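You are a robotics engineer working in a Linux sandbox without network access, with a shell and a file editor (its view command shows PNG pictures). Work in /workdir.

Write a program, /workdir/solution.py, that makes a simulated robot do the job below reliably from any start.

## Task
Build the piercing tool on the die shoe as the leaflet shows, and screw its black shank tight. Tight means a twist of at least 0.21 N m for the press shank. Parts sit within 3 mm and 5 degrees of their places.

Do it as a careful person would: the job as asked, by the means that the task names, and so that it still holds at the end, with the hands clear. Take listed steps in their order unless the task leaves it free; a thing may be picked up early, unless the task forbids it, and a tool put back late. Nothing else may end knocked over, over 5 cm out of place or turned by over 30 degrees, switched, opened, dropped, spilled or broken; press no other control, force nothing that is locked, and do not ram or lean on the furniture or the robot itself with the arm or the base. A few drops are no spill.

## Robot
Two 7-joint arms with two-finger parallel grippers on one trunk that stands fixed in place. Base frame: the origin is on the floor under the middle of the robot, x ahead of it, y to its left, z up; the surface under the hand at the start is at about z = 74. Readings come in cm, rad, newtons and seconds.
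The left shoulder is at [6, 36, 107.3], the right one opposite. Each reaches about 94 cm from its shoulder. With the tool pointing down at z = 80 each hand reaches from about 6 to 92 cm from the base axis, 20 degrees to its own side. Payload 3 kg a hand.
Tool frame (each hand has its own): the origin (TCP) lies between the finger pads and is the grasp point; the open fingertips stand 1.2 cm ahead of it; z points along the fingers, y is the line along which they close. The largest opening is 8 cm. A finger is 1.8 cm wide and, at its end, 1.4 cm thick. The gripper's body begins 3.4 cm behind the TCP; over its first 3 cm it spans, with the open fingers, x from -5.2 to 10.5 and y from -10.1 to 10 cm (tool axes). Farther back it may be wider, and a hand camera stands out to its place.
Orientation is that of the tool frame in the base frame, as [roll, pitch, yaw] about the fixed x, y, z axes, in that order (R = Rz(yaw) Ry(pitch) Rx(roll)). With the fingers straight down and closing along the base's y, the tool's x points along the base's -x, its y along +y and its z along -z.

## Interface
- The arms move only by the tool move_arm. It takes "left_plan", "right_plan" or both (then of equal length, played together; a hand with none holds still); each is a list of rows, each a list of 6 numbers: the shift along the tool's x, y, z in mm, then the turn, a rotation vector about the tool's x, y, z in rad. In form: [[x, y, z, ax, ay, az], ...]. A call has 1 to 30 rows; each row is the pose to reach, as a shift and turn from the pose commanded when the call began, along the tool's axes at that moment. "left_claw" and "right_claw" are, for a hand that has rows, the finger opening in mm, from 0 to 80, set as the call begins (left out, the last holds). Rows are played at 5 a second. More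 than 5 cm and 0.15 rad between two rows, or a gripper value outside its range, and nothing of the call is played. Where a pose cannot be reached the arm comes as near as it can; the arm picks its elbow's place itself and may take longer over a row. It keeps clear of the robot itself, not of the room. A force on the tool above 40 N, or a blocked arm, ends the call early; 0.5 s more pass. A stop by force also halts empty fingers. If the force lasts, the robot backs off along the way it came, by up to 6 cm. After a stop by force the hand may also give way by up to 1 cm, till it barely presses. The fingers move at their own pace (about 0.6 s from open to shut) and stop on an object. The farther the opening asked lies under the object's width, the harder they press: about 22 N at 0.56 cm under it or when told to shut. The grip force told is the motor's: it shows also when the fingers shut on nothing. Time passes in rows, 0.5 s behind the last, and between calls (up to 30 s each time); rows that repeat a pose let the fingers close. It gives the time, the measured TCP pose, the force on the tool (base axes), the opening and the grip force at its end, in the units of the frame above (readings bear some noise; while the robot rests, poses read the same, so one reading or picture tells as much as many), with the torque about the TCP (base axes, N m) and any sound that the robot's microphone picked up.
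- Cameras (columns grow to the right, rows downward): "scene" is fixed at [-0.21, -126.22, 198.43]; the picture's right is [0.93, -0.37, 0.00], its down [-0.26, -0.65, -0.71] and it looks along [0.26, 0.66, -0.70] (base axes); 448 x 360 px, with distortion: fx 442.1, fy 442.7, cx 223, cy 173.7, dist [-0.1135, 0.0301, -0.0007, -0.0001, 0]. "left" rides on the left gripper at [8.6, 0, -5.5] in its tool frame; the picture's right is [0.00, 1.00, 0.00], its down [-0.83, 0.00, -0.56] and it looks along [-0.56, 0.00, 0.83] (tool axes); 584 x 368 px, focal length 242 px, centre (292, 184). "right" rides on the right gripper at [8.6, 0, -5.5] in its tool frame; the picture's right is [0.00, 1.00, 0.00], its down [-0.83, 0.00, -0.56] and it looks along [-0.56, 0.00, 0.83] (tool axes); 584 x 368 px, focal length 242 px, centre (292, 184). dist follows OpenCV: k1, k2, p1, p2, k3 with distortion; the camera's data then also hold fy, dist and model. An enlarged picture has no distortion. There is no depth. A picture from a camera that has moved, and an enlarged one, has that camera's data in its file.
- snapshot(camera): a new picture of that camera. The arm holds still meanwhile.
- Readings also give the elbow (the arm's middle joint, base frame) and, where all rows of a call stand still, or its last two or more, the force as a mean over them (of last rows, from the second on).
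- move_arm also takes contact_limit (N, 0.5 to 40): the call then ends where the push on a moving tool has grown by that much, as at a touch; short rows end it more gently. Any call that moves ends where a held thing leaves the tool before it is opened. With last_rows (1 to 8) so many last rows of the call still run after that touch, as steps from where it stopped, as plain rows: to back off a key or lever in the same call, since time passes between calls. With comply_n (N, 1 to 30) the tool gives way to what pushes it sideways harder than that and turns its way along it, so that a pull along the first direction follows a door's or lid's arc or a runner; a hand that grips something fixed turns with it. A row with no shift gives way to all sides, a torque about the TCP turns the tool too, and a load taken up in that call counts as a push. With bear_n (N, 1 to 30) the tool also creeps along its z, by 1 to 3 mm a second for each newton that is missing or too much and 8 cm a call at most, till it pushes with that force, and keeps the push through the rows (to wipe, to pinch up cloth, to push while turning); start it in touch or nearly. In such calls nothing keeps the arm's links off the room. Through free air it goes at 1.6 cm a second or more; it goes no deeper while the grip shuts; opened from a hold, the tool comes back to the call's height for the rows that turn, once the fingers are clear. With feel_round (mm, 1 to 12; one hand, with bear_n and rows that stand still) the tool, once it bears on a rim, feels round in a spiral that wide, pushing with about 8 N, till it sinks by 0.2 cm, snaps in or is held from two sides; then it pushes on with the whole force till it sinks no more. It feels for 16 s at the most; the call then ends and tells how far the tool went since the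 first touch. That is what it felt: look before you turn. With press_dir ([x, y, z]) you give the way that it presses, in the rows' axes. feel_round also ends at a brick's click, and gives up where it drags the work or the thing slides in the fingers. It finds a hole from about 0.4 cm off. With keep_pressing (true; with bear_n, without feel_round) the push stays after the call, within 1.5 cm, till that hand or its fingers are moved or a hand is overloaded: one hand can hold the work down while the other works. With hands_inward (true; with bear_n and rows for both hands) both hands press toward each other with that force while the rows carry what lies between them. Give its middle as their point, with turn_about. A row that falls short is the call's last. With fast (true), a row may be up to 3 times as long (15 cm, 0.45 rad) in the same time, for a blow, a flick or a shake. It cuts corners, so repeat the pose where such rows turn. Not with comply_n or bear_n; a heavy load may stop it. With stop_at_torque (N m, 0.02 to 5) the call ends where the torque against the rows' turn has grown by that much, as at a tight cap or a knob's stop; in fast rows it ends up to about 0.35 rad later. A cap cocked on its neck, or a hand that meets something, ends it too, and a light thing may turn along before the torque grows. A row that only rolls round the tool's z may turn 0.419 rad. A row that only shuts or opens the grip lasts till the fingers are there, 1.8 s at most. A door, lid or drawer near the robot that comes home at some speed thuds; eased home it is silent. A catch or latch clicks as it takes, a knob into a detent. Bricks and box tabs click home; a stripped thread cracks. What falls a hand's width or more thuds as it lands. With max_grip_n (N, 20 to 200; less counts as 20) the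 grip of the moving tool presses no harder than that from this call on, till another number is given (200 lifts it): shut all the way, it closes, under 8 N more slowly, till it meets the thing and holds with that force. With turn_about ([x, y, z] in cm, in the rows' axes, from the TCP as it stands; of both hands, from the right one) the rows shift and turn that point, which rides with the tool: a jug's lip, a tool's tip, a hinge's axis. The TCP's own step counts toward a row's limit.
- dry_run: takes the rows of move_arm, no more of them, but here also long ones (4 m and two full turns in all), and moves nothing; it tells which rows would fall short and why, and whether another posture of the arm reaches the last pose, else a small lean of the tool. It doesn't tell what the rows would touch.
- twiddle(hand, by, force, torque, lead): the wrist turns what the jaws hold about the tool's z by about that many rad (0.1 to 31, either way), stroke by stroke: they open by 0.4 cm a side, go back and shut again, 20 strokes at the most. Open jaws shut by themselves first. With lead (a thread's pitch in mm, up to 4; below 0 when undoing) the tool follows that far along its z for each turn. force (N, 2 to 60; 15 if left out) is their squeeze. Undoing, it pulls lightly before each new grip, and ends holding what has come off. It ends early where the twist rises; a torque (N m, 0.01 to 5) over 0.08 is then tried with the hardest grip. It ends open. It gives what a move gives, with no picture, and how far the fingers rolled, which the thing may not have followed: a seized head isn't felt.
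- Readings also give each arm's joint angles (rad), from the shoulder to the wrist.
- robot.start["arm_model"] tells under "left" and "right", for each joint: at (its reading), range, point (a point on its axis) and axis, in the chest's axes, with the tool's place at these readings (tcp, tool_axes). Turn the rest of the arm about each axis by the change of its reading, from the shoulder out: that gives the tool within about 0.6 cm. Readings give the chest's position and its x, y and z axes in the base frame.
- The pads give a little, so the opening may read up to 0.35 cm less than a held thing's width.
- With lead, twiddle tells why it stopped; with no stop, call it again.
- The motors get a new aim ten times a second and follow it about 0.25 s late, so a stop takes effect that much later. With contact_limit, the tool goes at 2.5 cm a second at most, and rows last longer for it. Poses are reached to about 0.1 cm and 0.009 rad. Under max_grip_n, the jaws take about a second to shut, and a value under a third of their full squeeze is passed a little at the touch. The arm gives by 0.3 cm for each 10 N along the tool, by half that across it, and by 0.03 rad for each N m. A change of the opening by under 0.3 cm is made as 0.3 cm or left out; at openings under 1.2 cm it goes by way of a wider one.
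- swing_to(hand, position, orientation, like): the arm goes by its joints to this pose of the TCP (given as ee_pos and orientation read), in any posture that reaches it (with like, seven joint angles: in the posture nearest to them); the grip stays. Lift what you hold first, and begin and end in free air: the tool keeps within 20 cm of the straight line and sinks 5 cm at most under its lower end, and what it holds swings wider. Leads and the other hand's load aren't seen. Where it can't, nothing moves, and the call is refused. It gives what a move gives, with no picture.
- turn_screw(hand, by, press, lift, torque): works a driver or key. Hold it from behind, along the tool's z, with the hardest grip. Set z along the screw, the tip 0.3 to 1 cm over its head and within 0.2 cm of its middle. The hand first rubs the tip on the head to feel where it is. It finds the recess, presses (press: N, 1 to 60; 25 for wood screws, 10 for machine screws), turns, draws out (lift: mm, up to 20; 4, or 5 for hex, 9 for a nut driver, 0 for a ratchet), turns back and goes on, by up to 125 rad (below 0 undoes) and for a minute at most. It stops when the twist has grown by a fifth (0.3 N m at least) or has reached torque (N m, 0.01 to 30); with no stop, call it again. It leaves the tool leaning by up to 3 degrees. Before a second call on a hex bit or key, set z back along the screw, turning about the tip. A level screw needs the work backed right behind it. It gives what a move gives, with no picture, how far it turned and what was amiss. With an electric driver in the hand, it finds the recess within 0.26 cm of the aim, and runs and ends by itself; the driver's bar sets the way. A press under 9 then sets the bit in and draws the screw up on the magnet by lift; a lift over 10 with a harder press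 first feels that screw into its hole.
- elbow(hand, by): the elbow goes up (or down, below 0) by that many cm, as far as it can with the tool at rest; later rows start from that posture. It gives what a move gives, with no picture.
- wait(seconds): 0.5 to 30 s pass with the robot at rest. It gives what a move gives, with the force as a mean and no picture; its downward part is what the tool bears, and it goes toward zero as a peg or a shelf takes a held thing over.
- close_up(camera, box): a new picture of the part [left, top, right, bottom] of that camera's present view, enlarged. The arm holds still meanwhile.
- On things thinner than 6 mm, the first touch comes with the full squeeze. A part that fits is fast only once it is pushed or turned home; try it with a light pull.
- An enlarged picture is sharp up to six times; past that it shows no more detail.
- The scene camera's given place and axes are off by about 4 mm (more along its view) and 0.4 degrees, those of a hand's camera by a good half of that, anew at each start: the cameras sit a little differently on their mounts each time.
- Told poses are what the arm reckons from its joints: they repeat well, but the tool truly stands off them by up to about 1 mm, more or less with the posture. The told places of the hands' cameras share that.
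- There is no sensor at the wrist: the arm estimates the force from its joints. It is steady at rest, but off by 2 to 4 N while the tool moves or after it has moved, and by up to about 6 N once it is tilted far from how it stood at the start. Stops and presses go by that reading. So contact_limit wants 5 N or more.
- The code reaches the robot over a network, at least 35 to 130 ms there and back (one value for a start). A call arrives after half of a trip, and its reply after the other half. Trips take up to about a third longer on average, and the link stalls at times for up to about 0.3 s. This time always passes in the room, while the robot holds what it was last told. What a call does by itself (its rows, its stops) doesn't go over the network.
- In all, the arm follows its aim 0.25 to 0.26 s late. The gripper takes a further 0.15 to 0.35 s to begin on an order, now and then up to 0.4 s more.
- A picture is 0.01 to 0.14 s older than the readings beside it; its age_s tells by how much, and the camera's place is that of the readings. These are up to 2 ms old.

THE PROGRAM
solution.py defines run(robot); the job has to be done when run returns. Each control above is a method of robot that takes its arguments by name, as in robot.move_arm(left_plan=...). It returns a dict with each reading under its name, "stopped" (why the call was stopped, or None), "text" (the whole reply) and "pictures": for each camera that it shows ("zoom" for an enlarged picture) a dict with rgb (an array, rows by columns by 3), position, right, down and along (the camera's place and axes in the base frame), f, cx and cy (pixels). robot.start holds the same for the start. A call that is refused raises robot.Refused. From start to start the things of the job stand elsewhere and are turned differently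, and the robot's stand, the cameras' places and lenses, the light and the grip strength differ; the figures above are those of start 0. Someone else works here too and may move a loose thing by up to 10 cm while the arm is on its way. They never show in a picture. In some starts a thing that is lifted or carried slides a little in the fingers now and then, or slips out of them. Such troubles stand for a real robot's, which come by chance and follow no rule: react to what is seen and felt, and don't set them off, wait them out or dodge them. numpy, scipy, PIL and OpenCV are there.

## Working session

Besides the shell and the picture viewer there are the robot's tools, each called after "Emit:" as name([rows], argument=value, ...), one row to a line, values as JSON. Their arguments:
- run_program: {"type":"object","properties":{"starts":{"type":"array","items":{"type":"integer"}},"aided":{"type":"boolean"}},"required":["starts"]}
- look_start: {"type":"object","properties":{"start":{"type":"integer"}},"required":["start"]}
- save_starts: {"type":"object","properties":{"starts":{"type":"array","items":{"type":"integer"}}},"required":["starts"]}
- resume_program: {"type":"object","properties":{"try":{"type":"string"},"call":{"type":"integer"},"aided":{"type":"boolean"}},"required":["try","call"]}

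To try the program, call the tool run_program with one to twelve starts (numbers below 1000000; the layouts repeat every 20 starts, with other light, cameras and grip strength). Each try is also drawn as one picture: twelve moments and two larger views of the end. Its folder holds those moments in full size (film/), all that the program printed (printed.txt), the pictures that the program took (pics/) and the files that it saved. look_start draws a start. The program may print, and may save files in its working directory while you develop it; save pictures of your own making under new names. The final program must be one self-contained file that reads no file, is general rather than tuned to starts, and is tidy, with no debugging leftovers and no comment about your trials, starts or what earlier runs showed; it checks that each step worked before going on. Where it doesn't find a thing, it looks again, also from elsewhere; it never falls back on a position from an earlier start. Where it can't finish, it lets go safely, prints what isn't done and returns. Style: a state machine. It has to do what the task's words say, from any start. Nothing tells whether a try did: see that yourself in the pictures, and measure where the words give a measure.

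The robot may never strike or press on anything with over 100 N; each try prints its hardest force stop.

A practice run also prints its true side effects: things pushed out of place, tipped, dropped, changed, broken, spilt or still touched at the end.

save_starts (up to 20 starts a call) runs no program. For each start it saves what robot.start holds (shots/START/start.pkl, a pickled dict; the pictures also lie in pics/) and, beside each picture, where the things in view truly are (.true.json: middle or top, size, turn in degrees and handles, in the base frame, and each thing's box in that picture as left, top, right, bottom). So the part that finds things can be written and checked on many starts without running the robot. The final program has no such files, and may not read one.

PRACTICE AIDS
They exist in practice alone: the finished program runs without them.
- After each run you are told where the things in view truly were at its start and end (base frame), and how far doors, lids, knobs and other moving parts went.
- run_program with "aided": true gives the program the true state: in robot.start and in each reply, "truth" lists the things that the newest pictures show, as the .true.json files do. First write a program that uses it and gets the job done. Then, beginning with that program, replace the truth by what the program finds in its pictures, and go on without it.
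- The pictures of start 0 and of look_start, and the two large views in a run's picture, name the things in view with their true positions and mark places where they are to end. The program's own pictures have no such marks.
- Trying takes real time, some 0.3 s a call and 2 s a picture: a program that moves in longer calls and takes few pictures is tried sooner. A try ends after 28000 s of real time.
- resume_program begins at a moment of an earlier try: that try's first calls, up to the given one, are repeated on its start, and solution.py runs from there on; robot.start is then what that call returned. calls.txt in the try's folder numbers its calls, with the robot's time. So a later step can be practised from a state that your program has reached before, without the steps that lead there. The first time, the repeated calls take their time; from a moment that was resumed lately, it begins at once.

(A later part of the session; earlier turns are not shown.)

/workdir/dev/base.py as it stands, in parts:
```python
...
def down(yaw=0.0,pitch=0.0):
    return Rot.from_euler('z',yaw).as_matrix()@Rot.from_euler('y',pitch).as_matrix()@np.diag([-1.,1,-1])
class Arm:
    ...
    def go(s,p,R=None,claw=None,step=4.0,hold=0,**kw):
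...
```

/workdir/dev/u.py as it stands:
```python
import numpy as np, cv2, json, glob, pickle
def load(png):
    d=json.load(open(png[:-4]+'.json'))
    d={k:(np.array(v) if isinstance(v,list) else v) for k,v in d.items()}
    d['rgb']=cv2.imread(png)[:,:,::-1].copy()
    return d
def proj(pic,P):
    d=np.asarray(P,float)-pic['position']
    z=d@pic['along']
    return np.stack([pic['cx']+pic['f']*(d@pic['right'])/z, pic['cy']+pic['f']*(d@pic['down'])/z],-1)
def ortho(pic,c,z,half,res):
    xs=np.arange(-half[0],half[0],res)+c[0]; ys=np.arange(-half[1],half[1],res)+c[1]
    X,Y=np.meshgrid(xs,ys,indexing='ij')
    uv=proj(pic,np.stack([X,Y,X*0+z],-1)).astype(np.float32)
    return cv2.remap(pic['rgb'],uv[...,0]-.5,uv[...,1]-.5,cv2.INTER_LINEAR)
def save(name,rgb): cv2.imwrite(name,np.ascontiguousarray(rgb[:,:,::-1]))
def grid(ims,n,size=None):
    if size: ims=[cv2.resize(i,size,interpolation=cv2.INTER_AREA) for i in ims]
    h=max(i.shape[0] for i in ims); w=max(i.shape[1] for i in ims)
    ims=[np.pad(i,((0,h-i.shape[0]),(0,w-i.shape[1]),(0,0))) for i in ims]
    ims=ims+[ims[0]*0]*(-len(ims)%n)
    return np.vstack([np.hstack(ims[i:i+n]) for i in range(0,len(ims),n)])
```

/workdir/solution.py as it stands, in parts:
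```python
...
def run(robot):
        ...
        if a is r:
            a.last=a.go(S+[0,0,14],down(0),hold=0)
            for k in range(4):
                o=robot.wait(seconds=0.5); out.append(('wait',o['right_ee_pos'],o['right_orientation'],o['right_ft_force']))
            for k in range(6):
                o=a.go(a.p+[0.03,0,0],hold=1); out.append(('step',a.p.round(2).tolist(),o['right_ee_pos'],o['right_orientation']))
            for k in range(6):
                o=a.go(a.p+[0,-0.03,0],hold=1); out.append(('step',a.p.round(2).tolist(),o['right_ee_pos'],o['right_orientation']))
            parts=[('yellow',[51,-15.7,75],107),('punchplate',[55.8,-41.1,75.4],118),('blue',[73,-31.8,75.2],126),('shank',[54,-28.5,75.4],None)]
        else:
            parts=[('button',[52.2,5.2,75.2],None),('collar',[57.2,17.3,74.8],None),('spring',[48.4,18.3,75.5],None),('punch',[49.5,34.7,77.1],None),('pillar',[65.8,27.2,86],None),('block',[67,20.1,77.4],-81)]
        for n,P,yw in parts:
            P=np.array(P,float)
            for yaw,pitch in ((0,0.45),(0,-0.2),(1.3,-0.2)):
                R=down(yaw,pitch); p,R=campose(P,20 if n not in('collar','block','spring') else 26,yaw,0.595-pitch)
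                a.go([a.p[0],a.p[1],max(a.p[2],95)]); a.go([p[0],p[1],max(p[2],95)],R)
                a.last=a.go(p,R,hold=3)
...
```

View /workdir/pics/m.png

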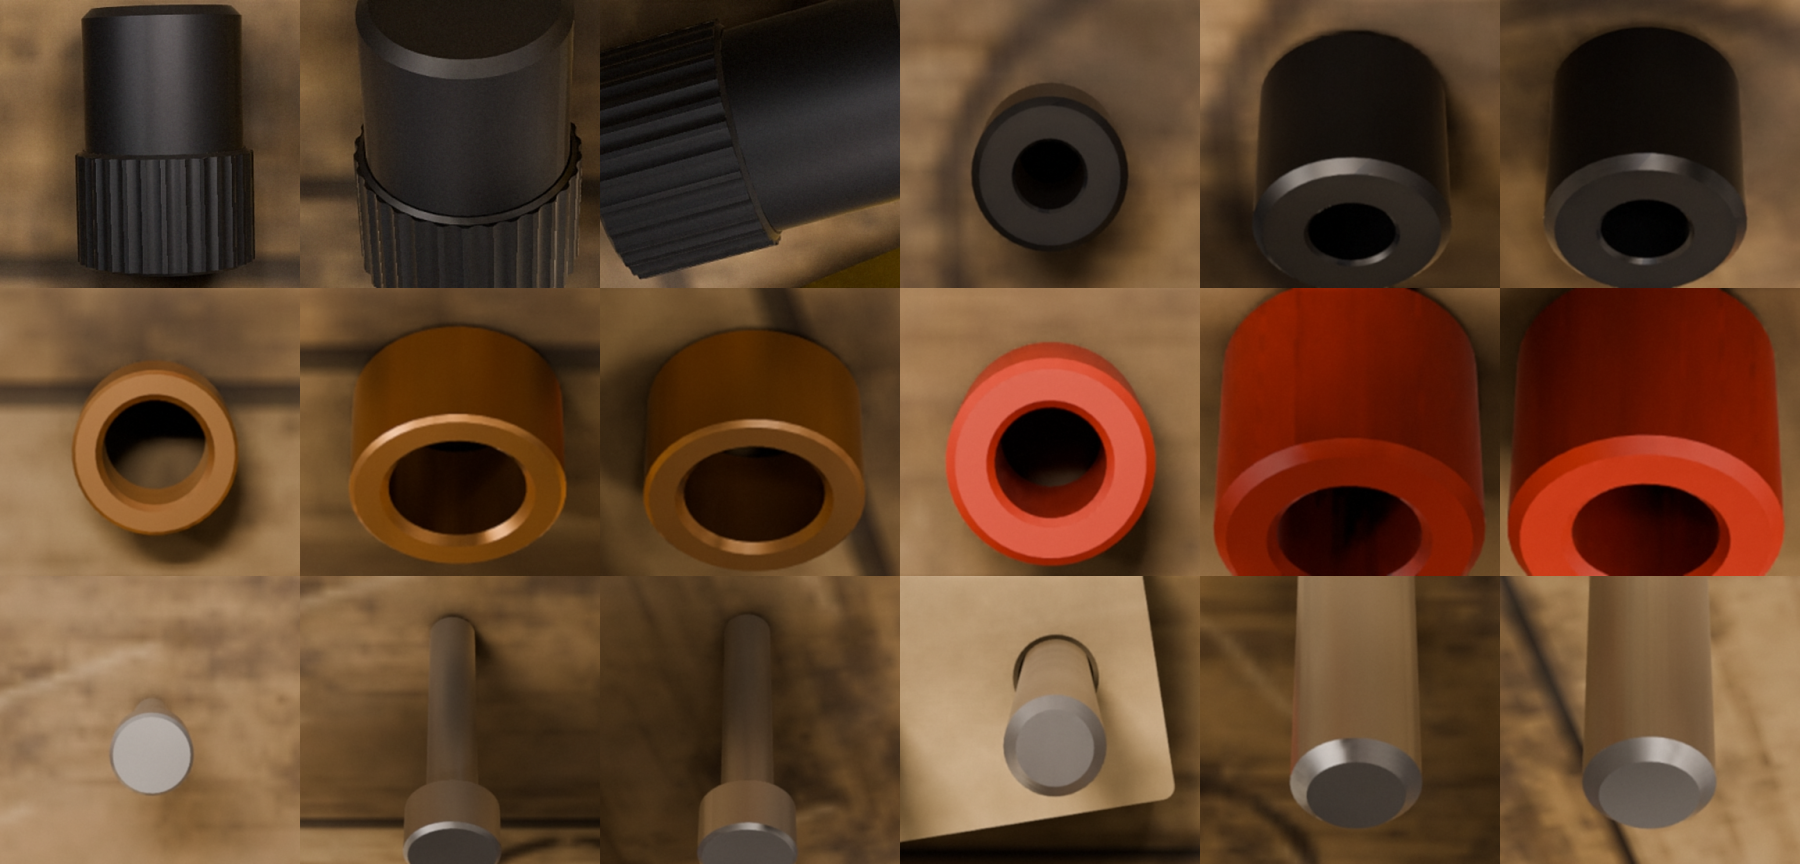

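View /workdir/pics/m2.png

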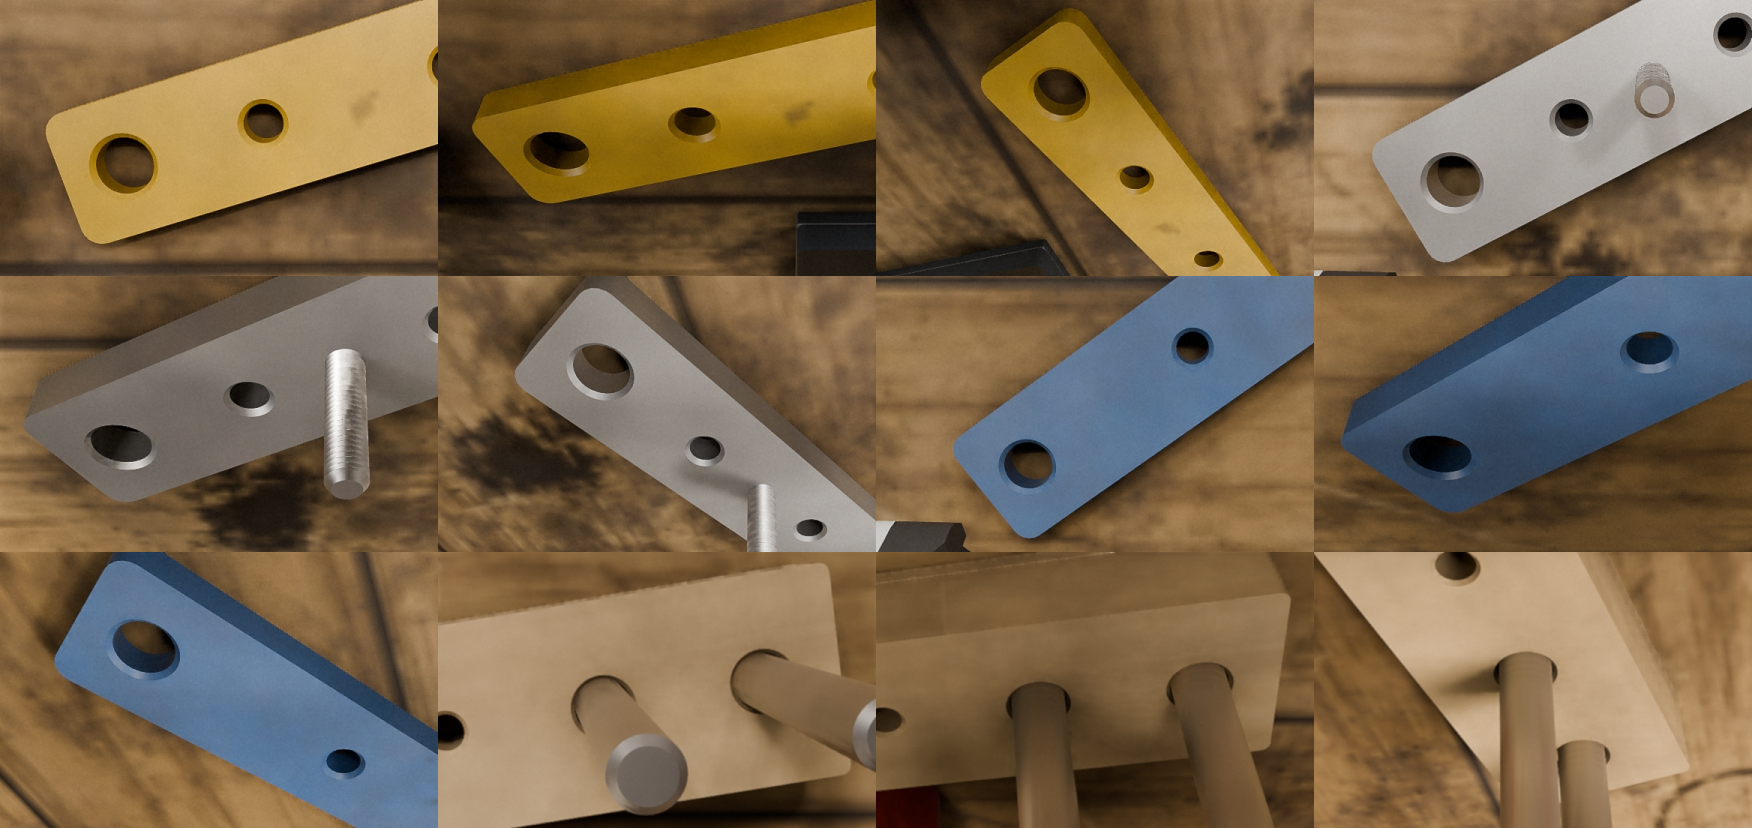

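```bash
cd /workdir; cat > dev/v0.py <<'E'
import numpy as np, cv2
from scipy.spatial.transform import Rotation as Rot
from scipy.optimize import least_squares
class View:
    def __init__(s,pic):
        s.rgb=pic['rgb']; s.f=pic['f']; s.c=np.array([pic['cx'],pic['cy']])-.5
        A=np.array([pic['right'],pic['down'],pic['along']]).T
        s.R0=Rot.from_matrix(A).as_matrix(); s.p0=np.array(pic['position'],float); s.set(np.zeros(6)); s.cache={}
    def set(s,m):
        s.p=s.p0+s.R0@m[:3]; s.R=s.R0@Rot.from_rotvec(m[3:6]).as_matrix()
    def project(s,P):
        d=(P-s.p)@s.R
        return s.c+s.f*d[...,:2]/d[...,2:]
    def grad(s,sg):
        if sg not in s.cache:
            im=cv2.GaussianBlur(np.log(s.rgb.astype(np.float32)+25),(0,0),sg)
            s.cache[sg]=(cv2.Sobel(im,-1,1,0,scale=sg/8),cv2.Sobel(im,-1,0,1,scale=sg/8))
        return s.cache[sg]
    def normals(s,P,T):
        uv=s.project(P); t=s.project(P+.01*T)-uv; t/=np.linalg.norm(t,axis=-1,keepdims=True)
        return uv,np.stack([-t[...,1],t[...,0]],-1)
    def score(s,P,T,D,sg,c=.02):
        gx,gy=s.grad(sg); xx,yy,xy=(gx*gx).mean(2),(gy*gy).mean(2),(gx*gy).mean(2)
        n_=xx+yy+c*c; F=np.dstack([(xx-yy)/n_,2*xy/n_])
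        uv,n=s.normals(P,T); w=np.stack([n[:,0]**2-n[:,1]**2,2*n[:,0]*n[:,1]],-1)
        U=s.project(P[None]+D[:,None]).astype(np.float32)
        return (cv2.remap(F,U,None,cv2.INTER_LINEAR)*w).sum(2).mean(1)
    def match(s,P,T,w,sg=1.0):
        uv,n=s.normals(P,T); k=np.arange(-w,w+.01,.25)
        U=(uv[:,None]+k[None,:,None]*n[:,None]).astype(np.float32)
        gx,gy=[cv2.remap(g,U,None,cv2.INTER_CUBIC) for g in s.grad(sg)]
        g=np.sqrt(((gx*n[:,None,None,0]+gy*n[:,None,None,1])**2).mean(2))
        pk=(g[:,1:-1]>g[:,:-2])&(g[:,1:-1]>=g[:,2:])
        v=np.where(pk,g[:,1:-1]/(g[:,1:-1]+.02)*np.exp(-(k[1:-1]/w)**2),0); i=v.argmax(1)+1; r=np.arange(len(P))
        a,b,c=g[r,i-1],g[r,i],g[r,i+1]
        off=k[i]+.25*np.clip(.5*(a-c)/np.minimum(a-2*b+c,-1e-9),-1,1)
        H,W=s.rgb.shape[:2]
        ok=(v.max(1)>0)&(uv[:,0]>4)&(uv[:,1]>4)&(uv[:,0]<W-5)&(uv[:,1]<H-5)
        return uv+off[:,None]*n,n,ok*b*b/(b*b+.025**2)
def circle(c,r,z,n=60):
    a=np.arange(n)*2*np.pi/n
    return np.stack([c[0]+r*np.cos(a),c[1]+r*np.sin(a),z+0*a],-1),np.stack([-np.sin(a),np.cos(a),0*a],-1)
E
cat > t.py <<'E'
import sys; sys.path.insert(0,'dev')
from u import *; from v0 import *
np.set_printoptions(precision=3,suppress=True,linewidth=170)
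L=pickle.load(open('runs/006_start9/log.pkl','rb'))
def model(g,v,S,side):
    # g: y_outer,y_inner,R_outer,R_inner
    Ps,Ts=[],[]
    for y,r in ((g[0],g[2]),(g[1],g[3])):
        P,T=circle((0,side*y),r,0); Ps.append(P);Ts.append(T)
    return np.concatenate(Ps),np.concatenate(Ts)
CAL={}
for arm in('right','left'):
    V=[View(l['pic']) for l in L if l['tag']=='shoe' and l['side']==arm]
    S=np.array([62,-5,76.8]); g=np.array([7,2.8,.96,1.37]); M=[]
    for i,v in enumerate(V):
        P,T=model(g,v,S,(-1,1)[i%2]); P=P+S
        a=np.arange(-.6,.6,.02); D=np.array([[x,y,0] for x in a for y in a]); sc=v.score(P,T,D,1.5); d=D[sc.argmax()]
        for w in (5,3,2):
            uv,n,wt=v.match(P+d,T,w)
            d=np.r_[least_squares(lambda x:((v.project(P+np.r_[x,0])-uv)*n).sum(1)*wt**.5,d[:2],loss='cauchy',f_scale=.7).x,0]
        M.append((uv,n,wt)); 
    def res(x,use,geo=True):
        out=[]
        for i in use:
            v=V[i]; uv,n,wt=M[i]
            v.set(x[:6]); P,T=model(x[12:16] if geo else g,v,S,(-1,1)[i%2]); P=P@Rot.from_rotvec(x[9:12]).as_matrix().T+S+x[6:9]
            out.append(((v.project(P)-uv)*n).sum(1)*wt**.5*np.linalg.norm(v.p-S)/v.f*100)
        return np.concatenate(out+[x[:3]/.2,x[3:6]/.004,x[9:12]/.002])
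    for use in (range(18),range(10),range(12),[0,1,2,3,6,7,12,13,14,15]):
        r=least_squares(res,np.r_[np.zeros(12),g],loss='cauchy',f_scale=2,args=(list(use),),x_scale=np.r_[[.1]*3,[.004]*3,[.1]*3,[.004]*3,[.1]*4]); x=r.x
        print(arm,len(use),'t',x[:3],'r',x[3:6]*1000,'S',x[6:9],x[9:12]*1000,'g',x[12:],np.median(abs(r.fun)).round(2))
        if len(use)==18: x0=x
    x=x0; CAL[arm]=x
    for i in range(0,18,2):
        def r1(d):
            y=x.copy(); y[6:9]+=d; return res(y,[i,i+1])[:-9]
        r=least_squares(r1,np.zeros(3),loss='cauchy',f_scale=1); print('   view',i//2,r.x*10,np.median(abs(r.fun)).round(2))
pickle.dump(CAL,open('dev/cal9.pkl','wb'))
E
python3 t.py
```

```text
right 18 t [-0.187  0.075  0.206] r [ 0.369 -2.341  5.034] S [ 0.093 -0.154 -0.152] [ 0.242 -2.859 -5.707] g [6.999 2.798 0.965 1.369] 0.55
right 10 t [-0.162 -7.792 16.431] r [1.637 1.046 0.278] S [  0.14   -0.109 -12.065] [-0.034 -0.403 -0.02 ] g [4.851 1.939 0.669 0.949] 0.23
right 12 t [-0.337 -8.539 12.952] r [0.139 5.247 2.728] S [  0.147  -0.133 -15.495] [ 3.581 -0.734  0.1  ] g [6.985 2.793 0.963 1.367] 0.26
right 10 t [-0.287 -0.15  -0.324] r [0.64  1.365 6.601] S [ 0.095 -0.158 -0.978] [ 2.742 -2.405 -5.353] g [7.406 2.96  1.021 1.449] 0.53
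   view 0 [ 0.105 -0.108 -0.125] 0.41
   view 1 [-0.005 -0.069 -0.128] 0.28
   view 2 [ 0.025 -0.237 -0.002] 0.17
   view 3 [ 0.042 -0.015 -0.047] 0.23
   view 4 [0.011 0.035 0.082] 0.23
   view 5 [-0.082  0.045  0.108] 0.3
   view 6 [-0.048  0.076 -0.126] 0.34
   view 7 [-0.128  0.235 -0.057] 0.35
   view 8 [-0.026  0.051  0.135] 0.16
left 18 t [ 0.089 -0.21  -0.34 ] r [ 2.675 -4.937  0.483] S [-0.009 -0.121  0.039] [-1.004 -6.66  -1.291] g [6.998 2.799 0.961 1.366] 0.4
left 10 t [-0.704 -0.988  0.551] r [  3.48   42.765 -63.982] S [-0.011 -0.123 -1.552] [ 1.297 -8.081 78.302] g [7.144 2.857 0.98  1.393] 0.32
left 12 t [-0.75  -0.839  0.593] r [  2.131  46.311 -68.552] S [-0.011 -0.123 -1.118] [ 1.842 -7.031 84.091] g [7.011 2.804 0.962 1.368] 0.32
left 10 t [ 0.069 -0.134 -0.199] r [ 3.228 -4.075  0.974] S [-0.007 -0.123  0.251] [-0.692 -8.269 -1.754] g [6.894 2.758 0.946 1.344] 0.37
   view 0 [-0.023  0.025  0.002] 0.2
   view 1 [ 0.098 -0.116 -0.133] 0.43
   view 2 [-0.043 -0.005  0.162] 0.2
   view 3 [0.068 0.046 0.051] 0.43
   view 4 [-0.092 -0.062  0.021] 0.18
   view 5 [ 0.102  0.232 -0.198] 0.17
   view 6 [-0.03  -0.059  0.087] 0.11
   view 7 [-0.083 -0.077  0.105] 0.21
   view 8 [ 0.019  0.043 -0.1  ] 0.23
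```

```bash
cd /workdir; cat >> dev/v0.py <<'E'
class Shape:
    def __init__(s,bodies=(),slab=None,holes=()):
        s.bodies=[(x,np.array(p,float)) for x,p in bodies]; s.holes=[(x,np.array(p,float)) for x,p in holes]; s.slab=slab
        E=[]
        for x,p in s.bodies+s.holes:
            for z,r in p: E.append(circle((x,0),r,z,48))
        if slab:
            L,W,H,c=slab
            for z in (H,0):
                for sg in (-1,1):
                    x=np.linspace(c-L/2,L/2-c,40); E.append((np.stack([x,0*x+sg*W/2,0*x+z],-1),np.tile([1.,0,0],(40,1))))
                    y=np.linspace(c-W/2,W/2-c,14); E.append((np.stack([0*y+sg*L/2,y,0*y+z],-1),np.tile([0,1.,0],(14,1))))
        s.P=np.concatenate([e[0] for e in E]); s.T=np.concatenate([e[1] for e in E])
    def inside(s,p,eps=.012):
        x,y,z=p[...,0],p[...,1],p[...,2]; m=np.zeros(x.shape,bool)
        if s.slab:
            L,W,H,c=s.slab; m|=(abs(x)<L/2-eps)&(abs(y)<W/2-eps)&(z>eps)&(z<H-eps)
        for x0,q in s.bodies: m|=(np.hypot(x-x0,y)<np.interp(z,q[:,0],q[:,1])-eps)&(z>q[0,0]+eps)&(z<q[-1,0]-eps)
        for x0,q in s.holes: m&=~((np.hypot(x-x0,y)<np.interp(z,q[:,0],q[:,1])+eps)&(z>q[0,0]-eps)&(z<q[-1,0]+eps))
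        return m
    def edges(s,eye):
        P,T=[s.P],[s.T]
        for x0,q in s.bodies:
            for (z0,r0),(z1,r1) in zip(q[:-1],q[1:]):
                if abs(r0-r1)<1e-6:
                    d=eye[:2]-[x0,0]; z=z0+(z1-z0)*(np.arange(12)+.5)/12
                    for sg in(-1,1):
                        a=np.arctan2(d[1],d[0])+sg*np.arccos(min(1,r0/np.hypot(*d)))
                        P.append(np.stack([0*z+x0+r0*np.cos(a),0*z+r0*np.sin(a),z],-1)); T.append(np.tile([0,0,1.],(12,1)))
        return np.concatenate(P),np.concatenate(T)
    def visible(s,P,eye):
        d=eye-P; d/=np.linalg.norm(d,axis=1,keepdims=True)
        return ~s.inside(P[:,None]+d[:,None]*np.geomspace(.04,10,30)[None,:,None]).any(1)
def rod(r,h,c,z=0): return [(z,r-c),(z+c,r),(z+h-c,r),(z+h,r-c)]
E
cat > t.py <<'E'
import sys; sys.path.insert(0,'dev')
from u import *; from v0 import *
np.set_printoptions(precision=3,suppress=True,linewidth=170)
L=pickle.load(open('runs/006_start9/log.pkl','rb')); CAL=pickle.load(open('dev/cal9.pkl','rb'))
ring=lambda g:Shape([(0,rod(g[0],g[1],g[2]))],holes=[(0,rod(g[3],g[1],-g[4]))])
def plate(xs,stud=False):
    return lambda g:Shape([(0,[(g[2],g[8]),(g[10]-g[9],g[8]),(g[10],g[8]-g[9])])] if stud else [],(g[0],g[1],g[2],.6),[(x,rod(g[3],g[2],-g[4])) for x in(-g[7],g[7])]+[(x,rod(g[5],g[2],-g[6])) for x in xs])
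parts={
'button':(ring,[1.2,2.4,.13,.53,.07],[52.2,5.2,74],0),
'collar':(ring,[1.3,1.6,.1,.83,.13],[57.2,17.3,74],0),
'spring':(ring,[1.6,3.0,.15,.85,.13],[48.4,18.3,74],0),
'punch':(lambda g:Shape([(0,[(0,g[0]-.05),(.05,g[0]),(g[1],g[0]),(g[1]+1e-3,g[2]),(g[3]-g[4],g[2]),(g[3],g[2]-g[4])])]),[.5,5.4,.9,6.3,.08],[49.5,34.7,74],0),
'pillar':(lambda g:Shape([(0,[(9,g[0]),(12.4-g[1],g[0]),(12.4,g[0]-g[2])])]),[.8,.2,.2],[65.8,27.2,74.6],0),
'yellow':(plate((-2.8,2.8)),[17.6,4,1,.87,.13,.56,.13,7],[51,-15.7,74],107),
'blue':(plate((0,)),[17.6,4.4,1.2,.84,.13,.56,.13,7],[73,-31.8,74],126),
'punchplate':(plate((-2.8,2.8),True),[17.6,4.4,1.4,.84,.13,.53,.13,7,.5,.15,5.2],[55.8,-41.1,74],118),
'shank':(lambda g:Shape([(0,[(0,g[0]),(g[1],g[0]),(g[1]+1e-3,g[2]),(g[3]-g[4],g[2]),(g[3],g[2]-g[4])])]),[1.42,1.7,1.25,4,.15],[54,-28.5,75.4],-179),
}
ims=[]
for name,(mk,g,c,yaw) in parts.items():
    ls=[l for l in L if l['tag']==name]; V=[View(l['pic']) for l in ls]; cal=CAL[ls[0]['side']]
    for v in V: v.set(cal[:6])
    g=np.array(g,float); g0=g.copy(); c=np.array(c,float)+cal[6:9]; R0=Rot.from_euler('z',yaw,degrees=True).as_matrix()
    if name=='shank':
        R0=R0@Rot.from_euler('y',94,degrees=True).as_matrix(); c=c-R0[:,2]*2
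    def pts(x,v,sh):
        R=Rot.from_rotvec(x[3:6]).as_matrix()@R0; t=c+x[:3]; eye=R.T@(v.p-t); P,T=sh.edges(eye); return P@R.T+t,T@R.T,P,eye
    x=np.r_[np.zeros(6),g]; sh=mk(g)
    vis=[sh.visible(*pts(x,v,sh)[2:]) for v in V]
    a=np.arange(-.3,.3,.03); D=np.array([[i,j,k] for i in a for j in a for k in a[::2]])
    sc=sum(v.score(*[q[m] for q in pts(x,v,sh)[:2]],D,2.) for v,m in zip(V,vis)); x[:3]=D[sc.argmax()]
    for w in (7,5,4,3,3,2,2):
        sh=mk(x[6:]); M=[v.match(*[q[m] for q in pts(x,v,sh)[:2]],w) for v,m in zip(V,vis)]
        def res(x):
            sh=mk(x[6:])
            return np.concatenate([((v.project(pts(x,v,sh)[0][m])-uv)*n).sum(1)*wt**.5 for v,m,(uv,n,wt) in zip(V,vis,M)]+[x[3:6]*100,(x[6:]-g0)*3])
        r=least_squares(res,x,loss='soft_l1',f_scale=.7,max_nfev=8); x=r.x
    print(name,x[:3],x[3:6],x[6:],np.median(abs(r.fun)).round(2))
    for v,m in list(zip(V,vis))[1:3]:
        im=v.rgb.copy()
        for u in v.project(pts(x,v,mk(x[6:]))[0][m]): cv2.circle(im,tuple(np.round(u*16).astype(int)),16,(0,255,0),-1,cv2.LINE_AA,4)
        ims.append(im)
save('pics/m.png',grid(ims[::2],3))
E
python3 t.py
```

```text
button [ 0.022 -0.032  0.034] [-0.001 -0.004 -0.   ] [1.197 2.396 0.132 0.57  0.001] 0.38
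collar [-0.028  0.044 -0.015] [ 0.    -0.004  0.   ] [1.301 1.61  0.061 0.84  0.084] 0.38
spring [ 0.04  -0.065  0.002] [-0.002 -0.004 -0.   ] [1.598 3.007 0.15  0.864 0.106] 0.18
punch [-0.023  0.004 -0.049] [-0.001 -0.002 -0.   ] [ 0.506  5.307  0.901  6.29  -0.   ] 0.21
pillar [-0.115  0.015 -0.053] [-0.002  0.013  0.   ] [0.805 0.2   0.202] 0.25
yellow [-0.04  -0.013  0.014] [ 0.001 -0.004 -0.007] [17.629  4.011  0.971  0.908  0.073  0.604  0.115  7.003] 0.05
blue [ 0.016  0.024 -0.006] [-0.001 -0.003 -0.011] [17.631  4.416  1.208  0.896  0.082  0.583  0.116  7.015] 0.09
punchplate [-0.042 -0.001  0.001] [-0.002 -0.002 -0.006] [17.611  4.414  1.406  0.921  0.057  0.547  0.12   7.     0.501  0.153  5.199] 0.12
shank [-0.132  0.009  0.003] [-0.     0.003  0.005] [1.393 1.681 1.244 3.937 0.147] 0.36
```

View /workdir/pics/m.png

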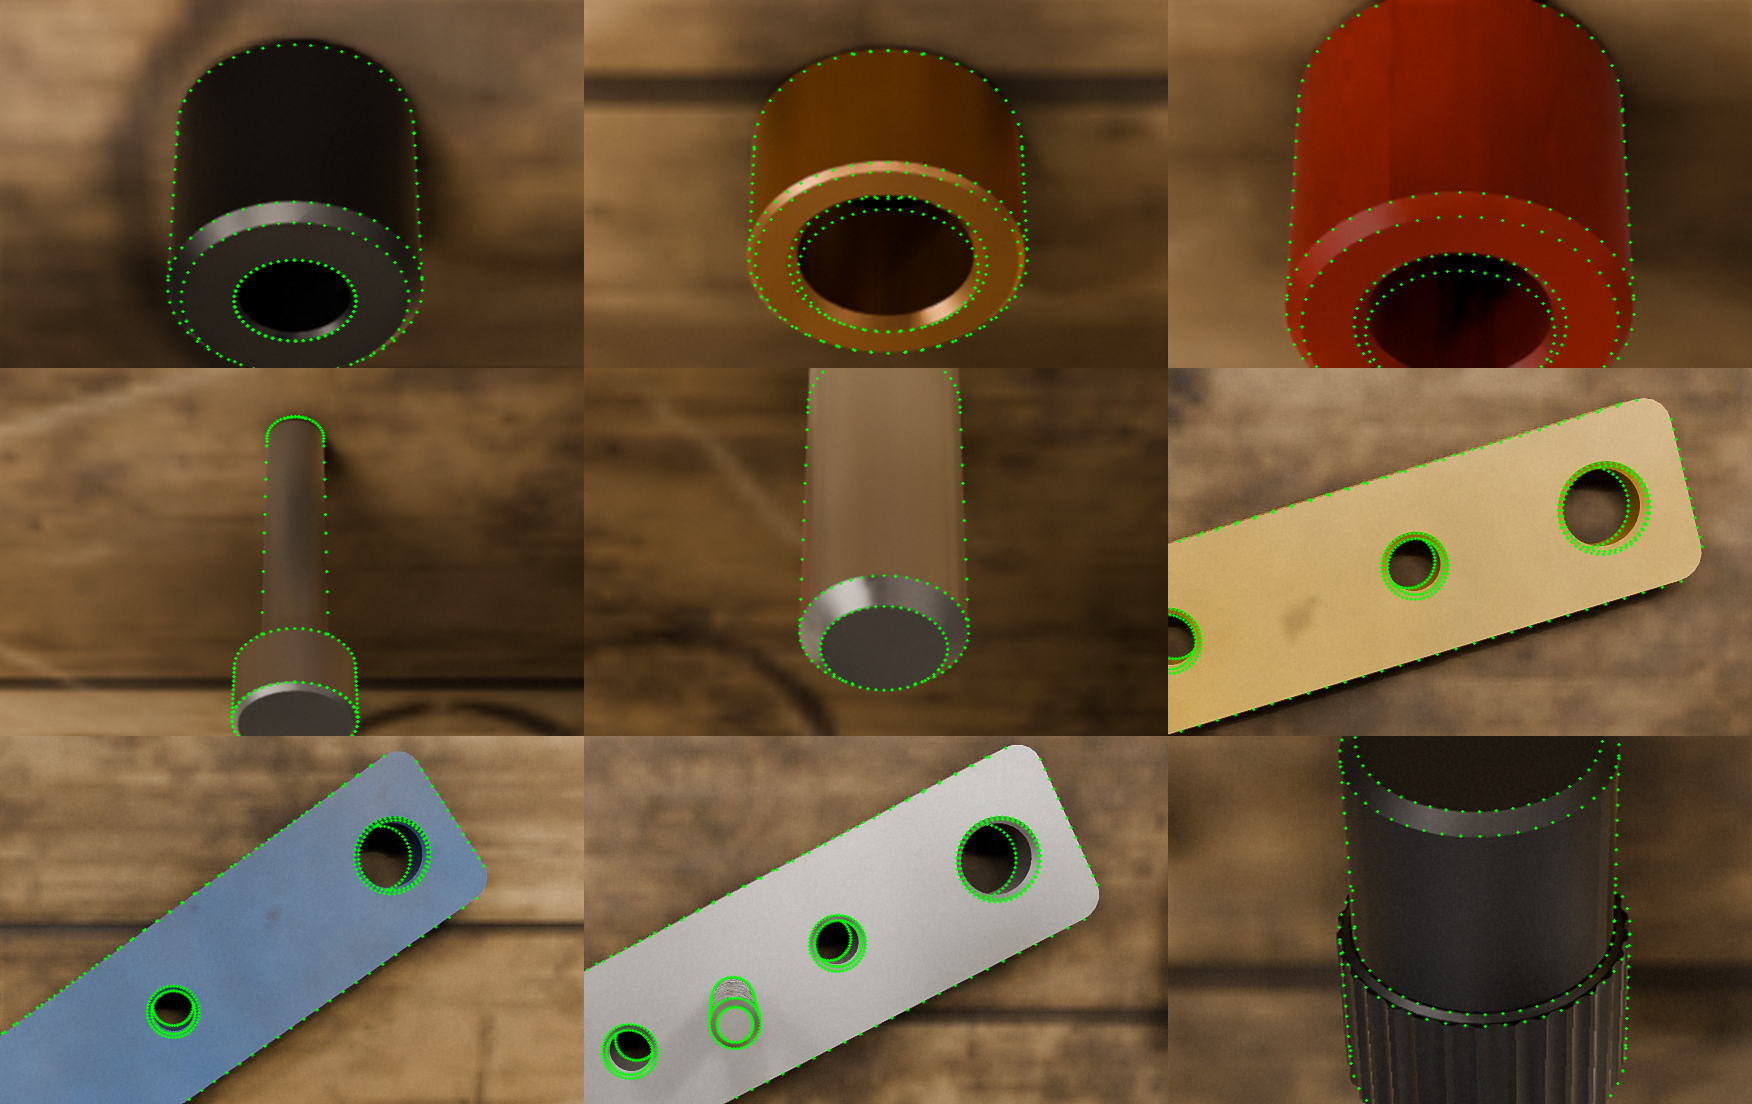

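```bash
cd /workdir; sed -i 's/^def rod(r,h,c,z=0).*/def rod(r,h,c,z=0): return [(z,r-c),(z+abs(c),r),(z+h-abs(c),r),(z+h,r-c)]/' dev/v0.py
python3 - <<'E'
s=open('t.py').read()
s=s.replace("[1.2,2.4,.13,.53,.07]","[1.2,2.4,.13,.52,.06]").replace("[.5,5.4,.9,6.3,.08]","[.5,5.3,.9,6.3,.1]").replace("for w in (7,5,4,3,3,2,2)","for w in (4,3,3,2,2)")
s=s.replace("'shank':(","""'shoe':(lambda g:Shape([],(g[0],g[1],2.8,.3),[(x,[(.6,g[2]),(2.8-g[3],g[2]),(2.8,g[2]+g[3])]) for x in (-7,7)]+[(x,[(.3,g[7]),(g[6]-1e-3,g[7]),(g[6],g[4]),(2.8-g[5],g[4]),(2.8,g[4]+g[5])]) for x in(-2.8,2.8)]),[21,10,.82,.14,1.22,.15,1.6,.55],[62,-5,74],90),
'shank':(""").replace("ls=[l for l in L if l['tag']==name]","ls=[l for l in L if l['tag']==name][:16]")
open('t.py','w').write(s)
E
python3 t.py
```

```text
button [ 0.013 -0.033  0.035] [-0.001  0.    -0.   ] [1.197 2.393 0.131 0.518 0.053] 0.38
collar [-0.034  0.046 -0.013] [0.001 0.002 0.   ] [1.3   1.606 0.06  0.821 0.102] 0.39
spring [ 0.036 -0.066 -0.001] [-0.002 -0.003 -0.   ] [1.598 3.011 0.151 0.846 0.123] 0.24
punch [-0.03   0.003  0.083] [-0.001 -0.    -0.   ] [0.506 5.176 0.902 6.244 0.083] 0.18
pillar [-0.115  0.015 -0.053] [-0.002  0.013  0.   ] [0.805 0.2   0.202] 0.25
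yellow [-0.04  -0.014 -0.019] [ 0.001 -0.001 -0.006] [17.632  4.01   0.997  0.829  0.153  0.568  0.151  7.007] 0.11
blue [ 0.02   0.018 -0.002] [ 0.    -0.001 -0.01 ] [17.606  4.418  1.203  0.828  0.153  0.547  0.152  6.994] 0.12
punchplate [-0.044 -0.003 -0.002] [-0.001 -0.001 -0.006] [17.609  4.411  1.408  0.824  0.153  0.513  0.155  6.998  0.5    0.153  5.205] 0.15
shoe [ 0.003 -0.001 -0.003] [-0.    -0.001 -0.006] [21.    10.015  0.812  0.153  1.218  0.153  1.586  0.594] 0.0
shank [-0.127  0.01   0.004] [-0.     0.003  0.006] [1.393 1.683 1.244 3.941 0.147] 0.35
```

```bash
cd /workdir
cat dev/base.py > solution.py; cat >> solution.py <<'E'
def dry(robot,a,poses):
    rows=[list(map(float,np.r_[a.R.T@(np.array(p)-a.p)*10,Rot.from_matrix(a.R.T@R).as_rotvec()])) for p,R in poses]
    return robot.dry_run(**{a.side+'_plan':rows})
def run(robot):
    r=Arm(robot,'right'); l=Arm(robot,'left')
    out=[]
    for a,sg in((r,-1),(l,1)):
        a.go([a.p[0]-3,a.p[1],110]); o=a.go([45,sg*42,112],down(0)); out.append(o['text'])
    r.go([50,-20,105])
    t=time.time()
    for P in ((27,-27),(30,-34),(32,-42),(28,-20),(25,-10),(22,0),(30,10),(30,20),(28,33),(60,15),(70,10),(80,-20),(85,-36)):
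        for zs in ((95,75),(80,75)):
            o=dry(robot,r,[([P[0],P[1],z],down(0)) for z in zs]); out.append(str((P,zs,{k:v for k,v in o.items() if k!='text'},o['text'])))
    out.append(str(time.time()-t))
    for p in([50,-20,105],[50,-5,105]):
        r.go(p,down(0,-.9),hold=2); robot.snapshot(camera='right')
    r.go([45,-42,112],down(0))
    for p in([45,30,105],[58,30,105]):
        l.go(p,down(1.2,-.7),hold=2); robot.snapshot(camera='left')
    l.go([45,42,112],down(0))
    open('out.txt','w').write('\n'.join(out))
E
```

```text
(no output)
```

Emit:
run_program(starts=[16])

```text
start 16: the program ran to its end; ended at 27 s after 41 calls; force stops 0; side effects: none; picture: runs/007_start16/film.png
truly, at the start (base frame, cm): guide pillar middle [50.6, 15.2, 80.8], turned -90.0 degrees; die button middle [40.7, 17.1, 75.2], turned -95.0 degrees; bronze pillar collar middle [29.3, -21.6, 74.8], turned -17.0 degrees; red rubber spring middle [27.4, -9.0, 75.5], turned -155.0 degrees; piercing punch middle [66.1, 21.6, 77.1], turned 73.0 degrees; guide pillar middle [50.6, 10.4, 80.8], turned -90.0 degrees; die button middle [39.0, 6.6, 75.2], turned 54.0 degrees; bronze pillar collar middle [36.7, -0.5, 74.8], turned 47.0 degrees; red rubber spring middle [39.7, 33.0, 75.5], turned -1.0 degrees; piercing punch middle [27.6, 19.8, 77.1], turned 125.0 degrees; yellow stripper plate middle [32.2, -41.6, 74.5], turned 78.0 degrees; punch plate middle [55.0, -14.3, 76.6], turned -72.0 degrees; blue top plate middle [40.6, -38.0, 74.6], turned -93.0 degrees; press shank middle [46.7, -31.2, 75.4], turned -91.0 degrees; die shoe middle [42.0, -15.0, 75.4], turned -90.0 degrees; pillar block middle [50.5, 8.0, 75.7], turned -90.0 degrees
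truly, at the end (base frame, cm): guide pillar middle [50.6, 15.2, 80.8], turned -90.0 degrees; die button middle [40.7, 17.1, 75.2], turned -95.0 degrees; bronze pillar collar middle [29.3, -21.6, 74.8], turned -17.0 degrees; red rubber spring middle [27.4, -9.0, 75.5], turned -155.0 degrees; piercing punch middle [66.1, 21.6, 77.1], turned 73.0 degrees; guide pillar middle [50.6, 10.4, 80.8], turned -90.0 degrees; die button middle [39.0, 6.6, 75.2], turned 54.0 degrees; bronze pillar collar middle [36.7, -0.5, 74.8], turned 47.0 degrees; red rubber spring middle [39.7, 33.0, 75.5], turned -1.0 degrees; piercing punch middle [27.6, 19.8, 77.1], turned 125.0 degrees; yellow stripper plate middle [32.2, -41.6, 74.5], turned 78.0 degrees; punch plate middle [55.0, -14.3, 76.6], turned -72.0 degrees; blue top plate middle [40.6, -38.0, 74.6], turned -93.0 degrees; press shank middle [46.7, -31.2, 75.4], turned -91.0 degrees
```

```bash
cd /workdir; grep -E "^\(\(|^[0-9]" runs/007_start16/out.txt | sed -E "s/\{.*\}, //" | cut -c1-420;  grep -E "^\(\(" runs/007_start16/out.txt | sed -n '1p;9p' | cut -c1-500; python3 -c "
import sys; sys.path.insert(0,'dev')
from u import *
f=sorted(glob.glob('runs/007_start16/pics/0*t.png'))[2:]; print(f)
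save('pics/m.png',grid([load(x)['rgb'] for x in f],2))"
```

```text
((27, -27), (95, 75), 'right hand would fall short: row 1, 2 (row 1: joint 2, 4 at its end (1 is at the shoulder); short by 1.1 cm and 0.0 rad; another posture of the arm reaches the last pose)')
((27, -27), (80, 75), 'right hand would fall short: row 1 (row 1: joint 4 at its end (1 is at the shoulder); short by 3.3 cm and 0.0 rad; another posture of the arm reaches the last pose)')
((30, -34), (95, 75), 'right hand would fall short: row 2 (row 2: joint 2, 4 at its end (1 is at the shoulder); short by 19.1 cm and 0.0 rad; another posture of the arm reaches the last pose)')
((30, -34), (80, 75), 'every row is in reach')
((32, -42), (95, 75), 'every row is in reach')
((32, -42), (80, 75), 'every row is in reach')
((28, -20), (95, 75), 'every row is in reach')
((28, -20), (80, 75), 'every row is in reach')
((25, -10), (95, 75), 'every row is in reach')
((25, -10), (80, 75), 'every row is in reach')
((22, 0), (95, 75), 'every row is in reach')
((22, 0), (80, 75), 'every row is in reach')
((30, 10), (95, 75), 'every row is in reach')
((30, 10), (80, 75), 'every row is in reach')
((30, 20), (95, 75), 'every row is in reach')
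((30, 20), (80, 75), 'every row is in reach')
((28, 33), (95, 75), 'every row is in reach')
((28, 33), (80, 75), 'every row is in reach')
((60, 15), (95, 75), 'every row is in reach')
((60, 15), (80, 75), 'every row is in reach')
((70, 10), (95, 75), 'every row is in reach')
((70, 10), (80, 75), 'every row is in reach')
((80, -20), (95, 75), 'every row is in reach')
((80, -20), (80, 75), 'every row is in reach')
((85, -36), (95, 75), 'every row is in reach')
((85, -36), (80, 75), 'every row is in reach')
3.588710308074951
((27, -27), (95, 75), {'stopped': None, 'right hand would fall short': 'row 1, 2 (row 1: joint 2, 4 at its end (1 is at the shoulder); short by 1.1 cm and 0.0 rad; another posture of the arm reaches the last pose)', 'pictures': {}}, 'right hand would fall short: row 1, 2 (row 1: joint 2, 4 at its end (1 is at the shoulder); short by 1.1 cm and 0.0 rad; another posture of the arm reaches the last pose)')
((25, -10), (95, 75), {'stopped': None, 'every row is in reach': '', 'pictures': {}}, 'every row is in reach')
['runs/007_start16/pics/035_right.png', 'runs/007_start16/pics/037_right.png', 'runs/007_start16/pics/041_left.png', 'runs/007_start16/pics/043_left.png']
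```

View /workdir/pics/m.png

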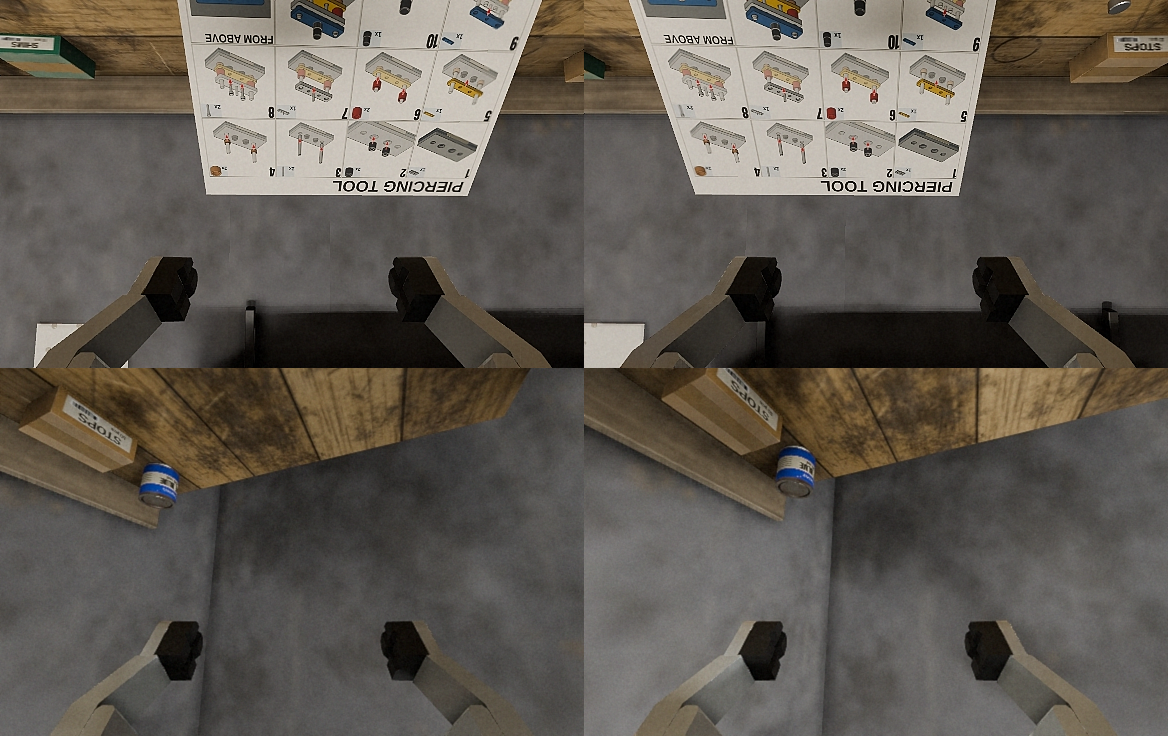

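```bash
cd /workdir; cat > t.py <<'E'
import sys; sys.path.insert(0,'dev')
from u import *
np.set_printoptions(precision=1,suppress=True)
P=[load(f'runs/007_start16/pics/{n}.png') for n in('035_right','037_right','041_left','043_left')]
def ray(p,u,v): d=p['along']+p['right']*(u-p['cx'])/p['f']+p['down']*(v-p['cy'])/p['f']; return d/np.linalg.norm(d)
def tri(a,ua,b,ub):
    da,db=ray(a,*ua),ray(b,*ub); t=np.linalg.lstsq(np.c_[da,-db],b['position']-a['position'],rcond=None)[0]
    return a['position']+t[0]*da,b['position']+t[1]*db
def onz(p,u,v,z): d=ray(p,u,v); return p['position']+d*(z-p['position'][2])/d[2]
print('leaf top',tri(P[0],(207,194),P[1],(696-584,194)),tri(P[0],(468,196),P[1],(959-584,196)))
print('shelf',tri(P[0],(257,313),P[1],(770-584,314)),'poster',tri(P[0],(37,323),P[1],(60,323)))
print('table left edge',onz(P[2],320,461-368,74),onz(P[2],500,417-368,74),'corner',tri(P[2],(216,600-368),P[3],(831-584,600-368)))
d=ray(P[0],257,368); print(P[0]['position'],d)
E
python3 t.py
```

```text
leaf top (array([ 78.6, -33.4, 100.4]), array([ 78.6, -33.4, 100.4])) (array([ 79.7,   8.5, 100.5]), array([ 79.7,   8.5, 100.5]))
shelf (array([ 93.7, -27.3, 125.1]), array([ 93.6, -27.3, 125.3])) poster (array([-124. ,  146.4,   22.1]), array([-124. ,  146.4,   22. ]))
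table left edge [51.  60.1 74. ] [22.9 59.8 74. ] corner (array([99.6, 93.9, 96.4]), array([99.6, 94. , 96.8]))
[ 40.4 -19.9 101.6] [ 0.8 -0.1  0.5]
```

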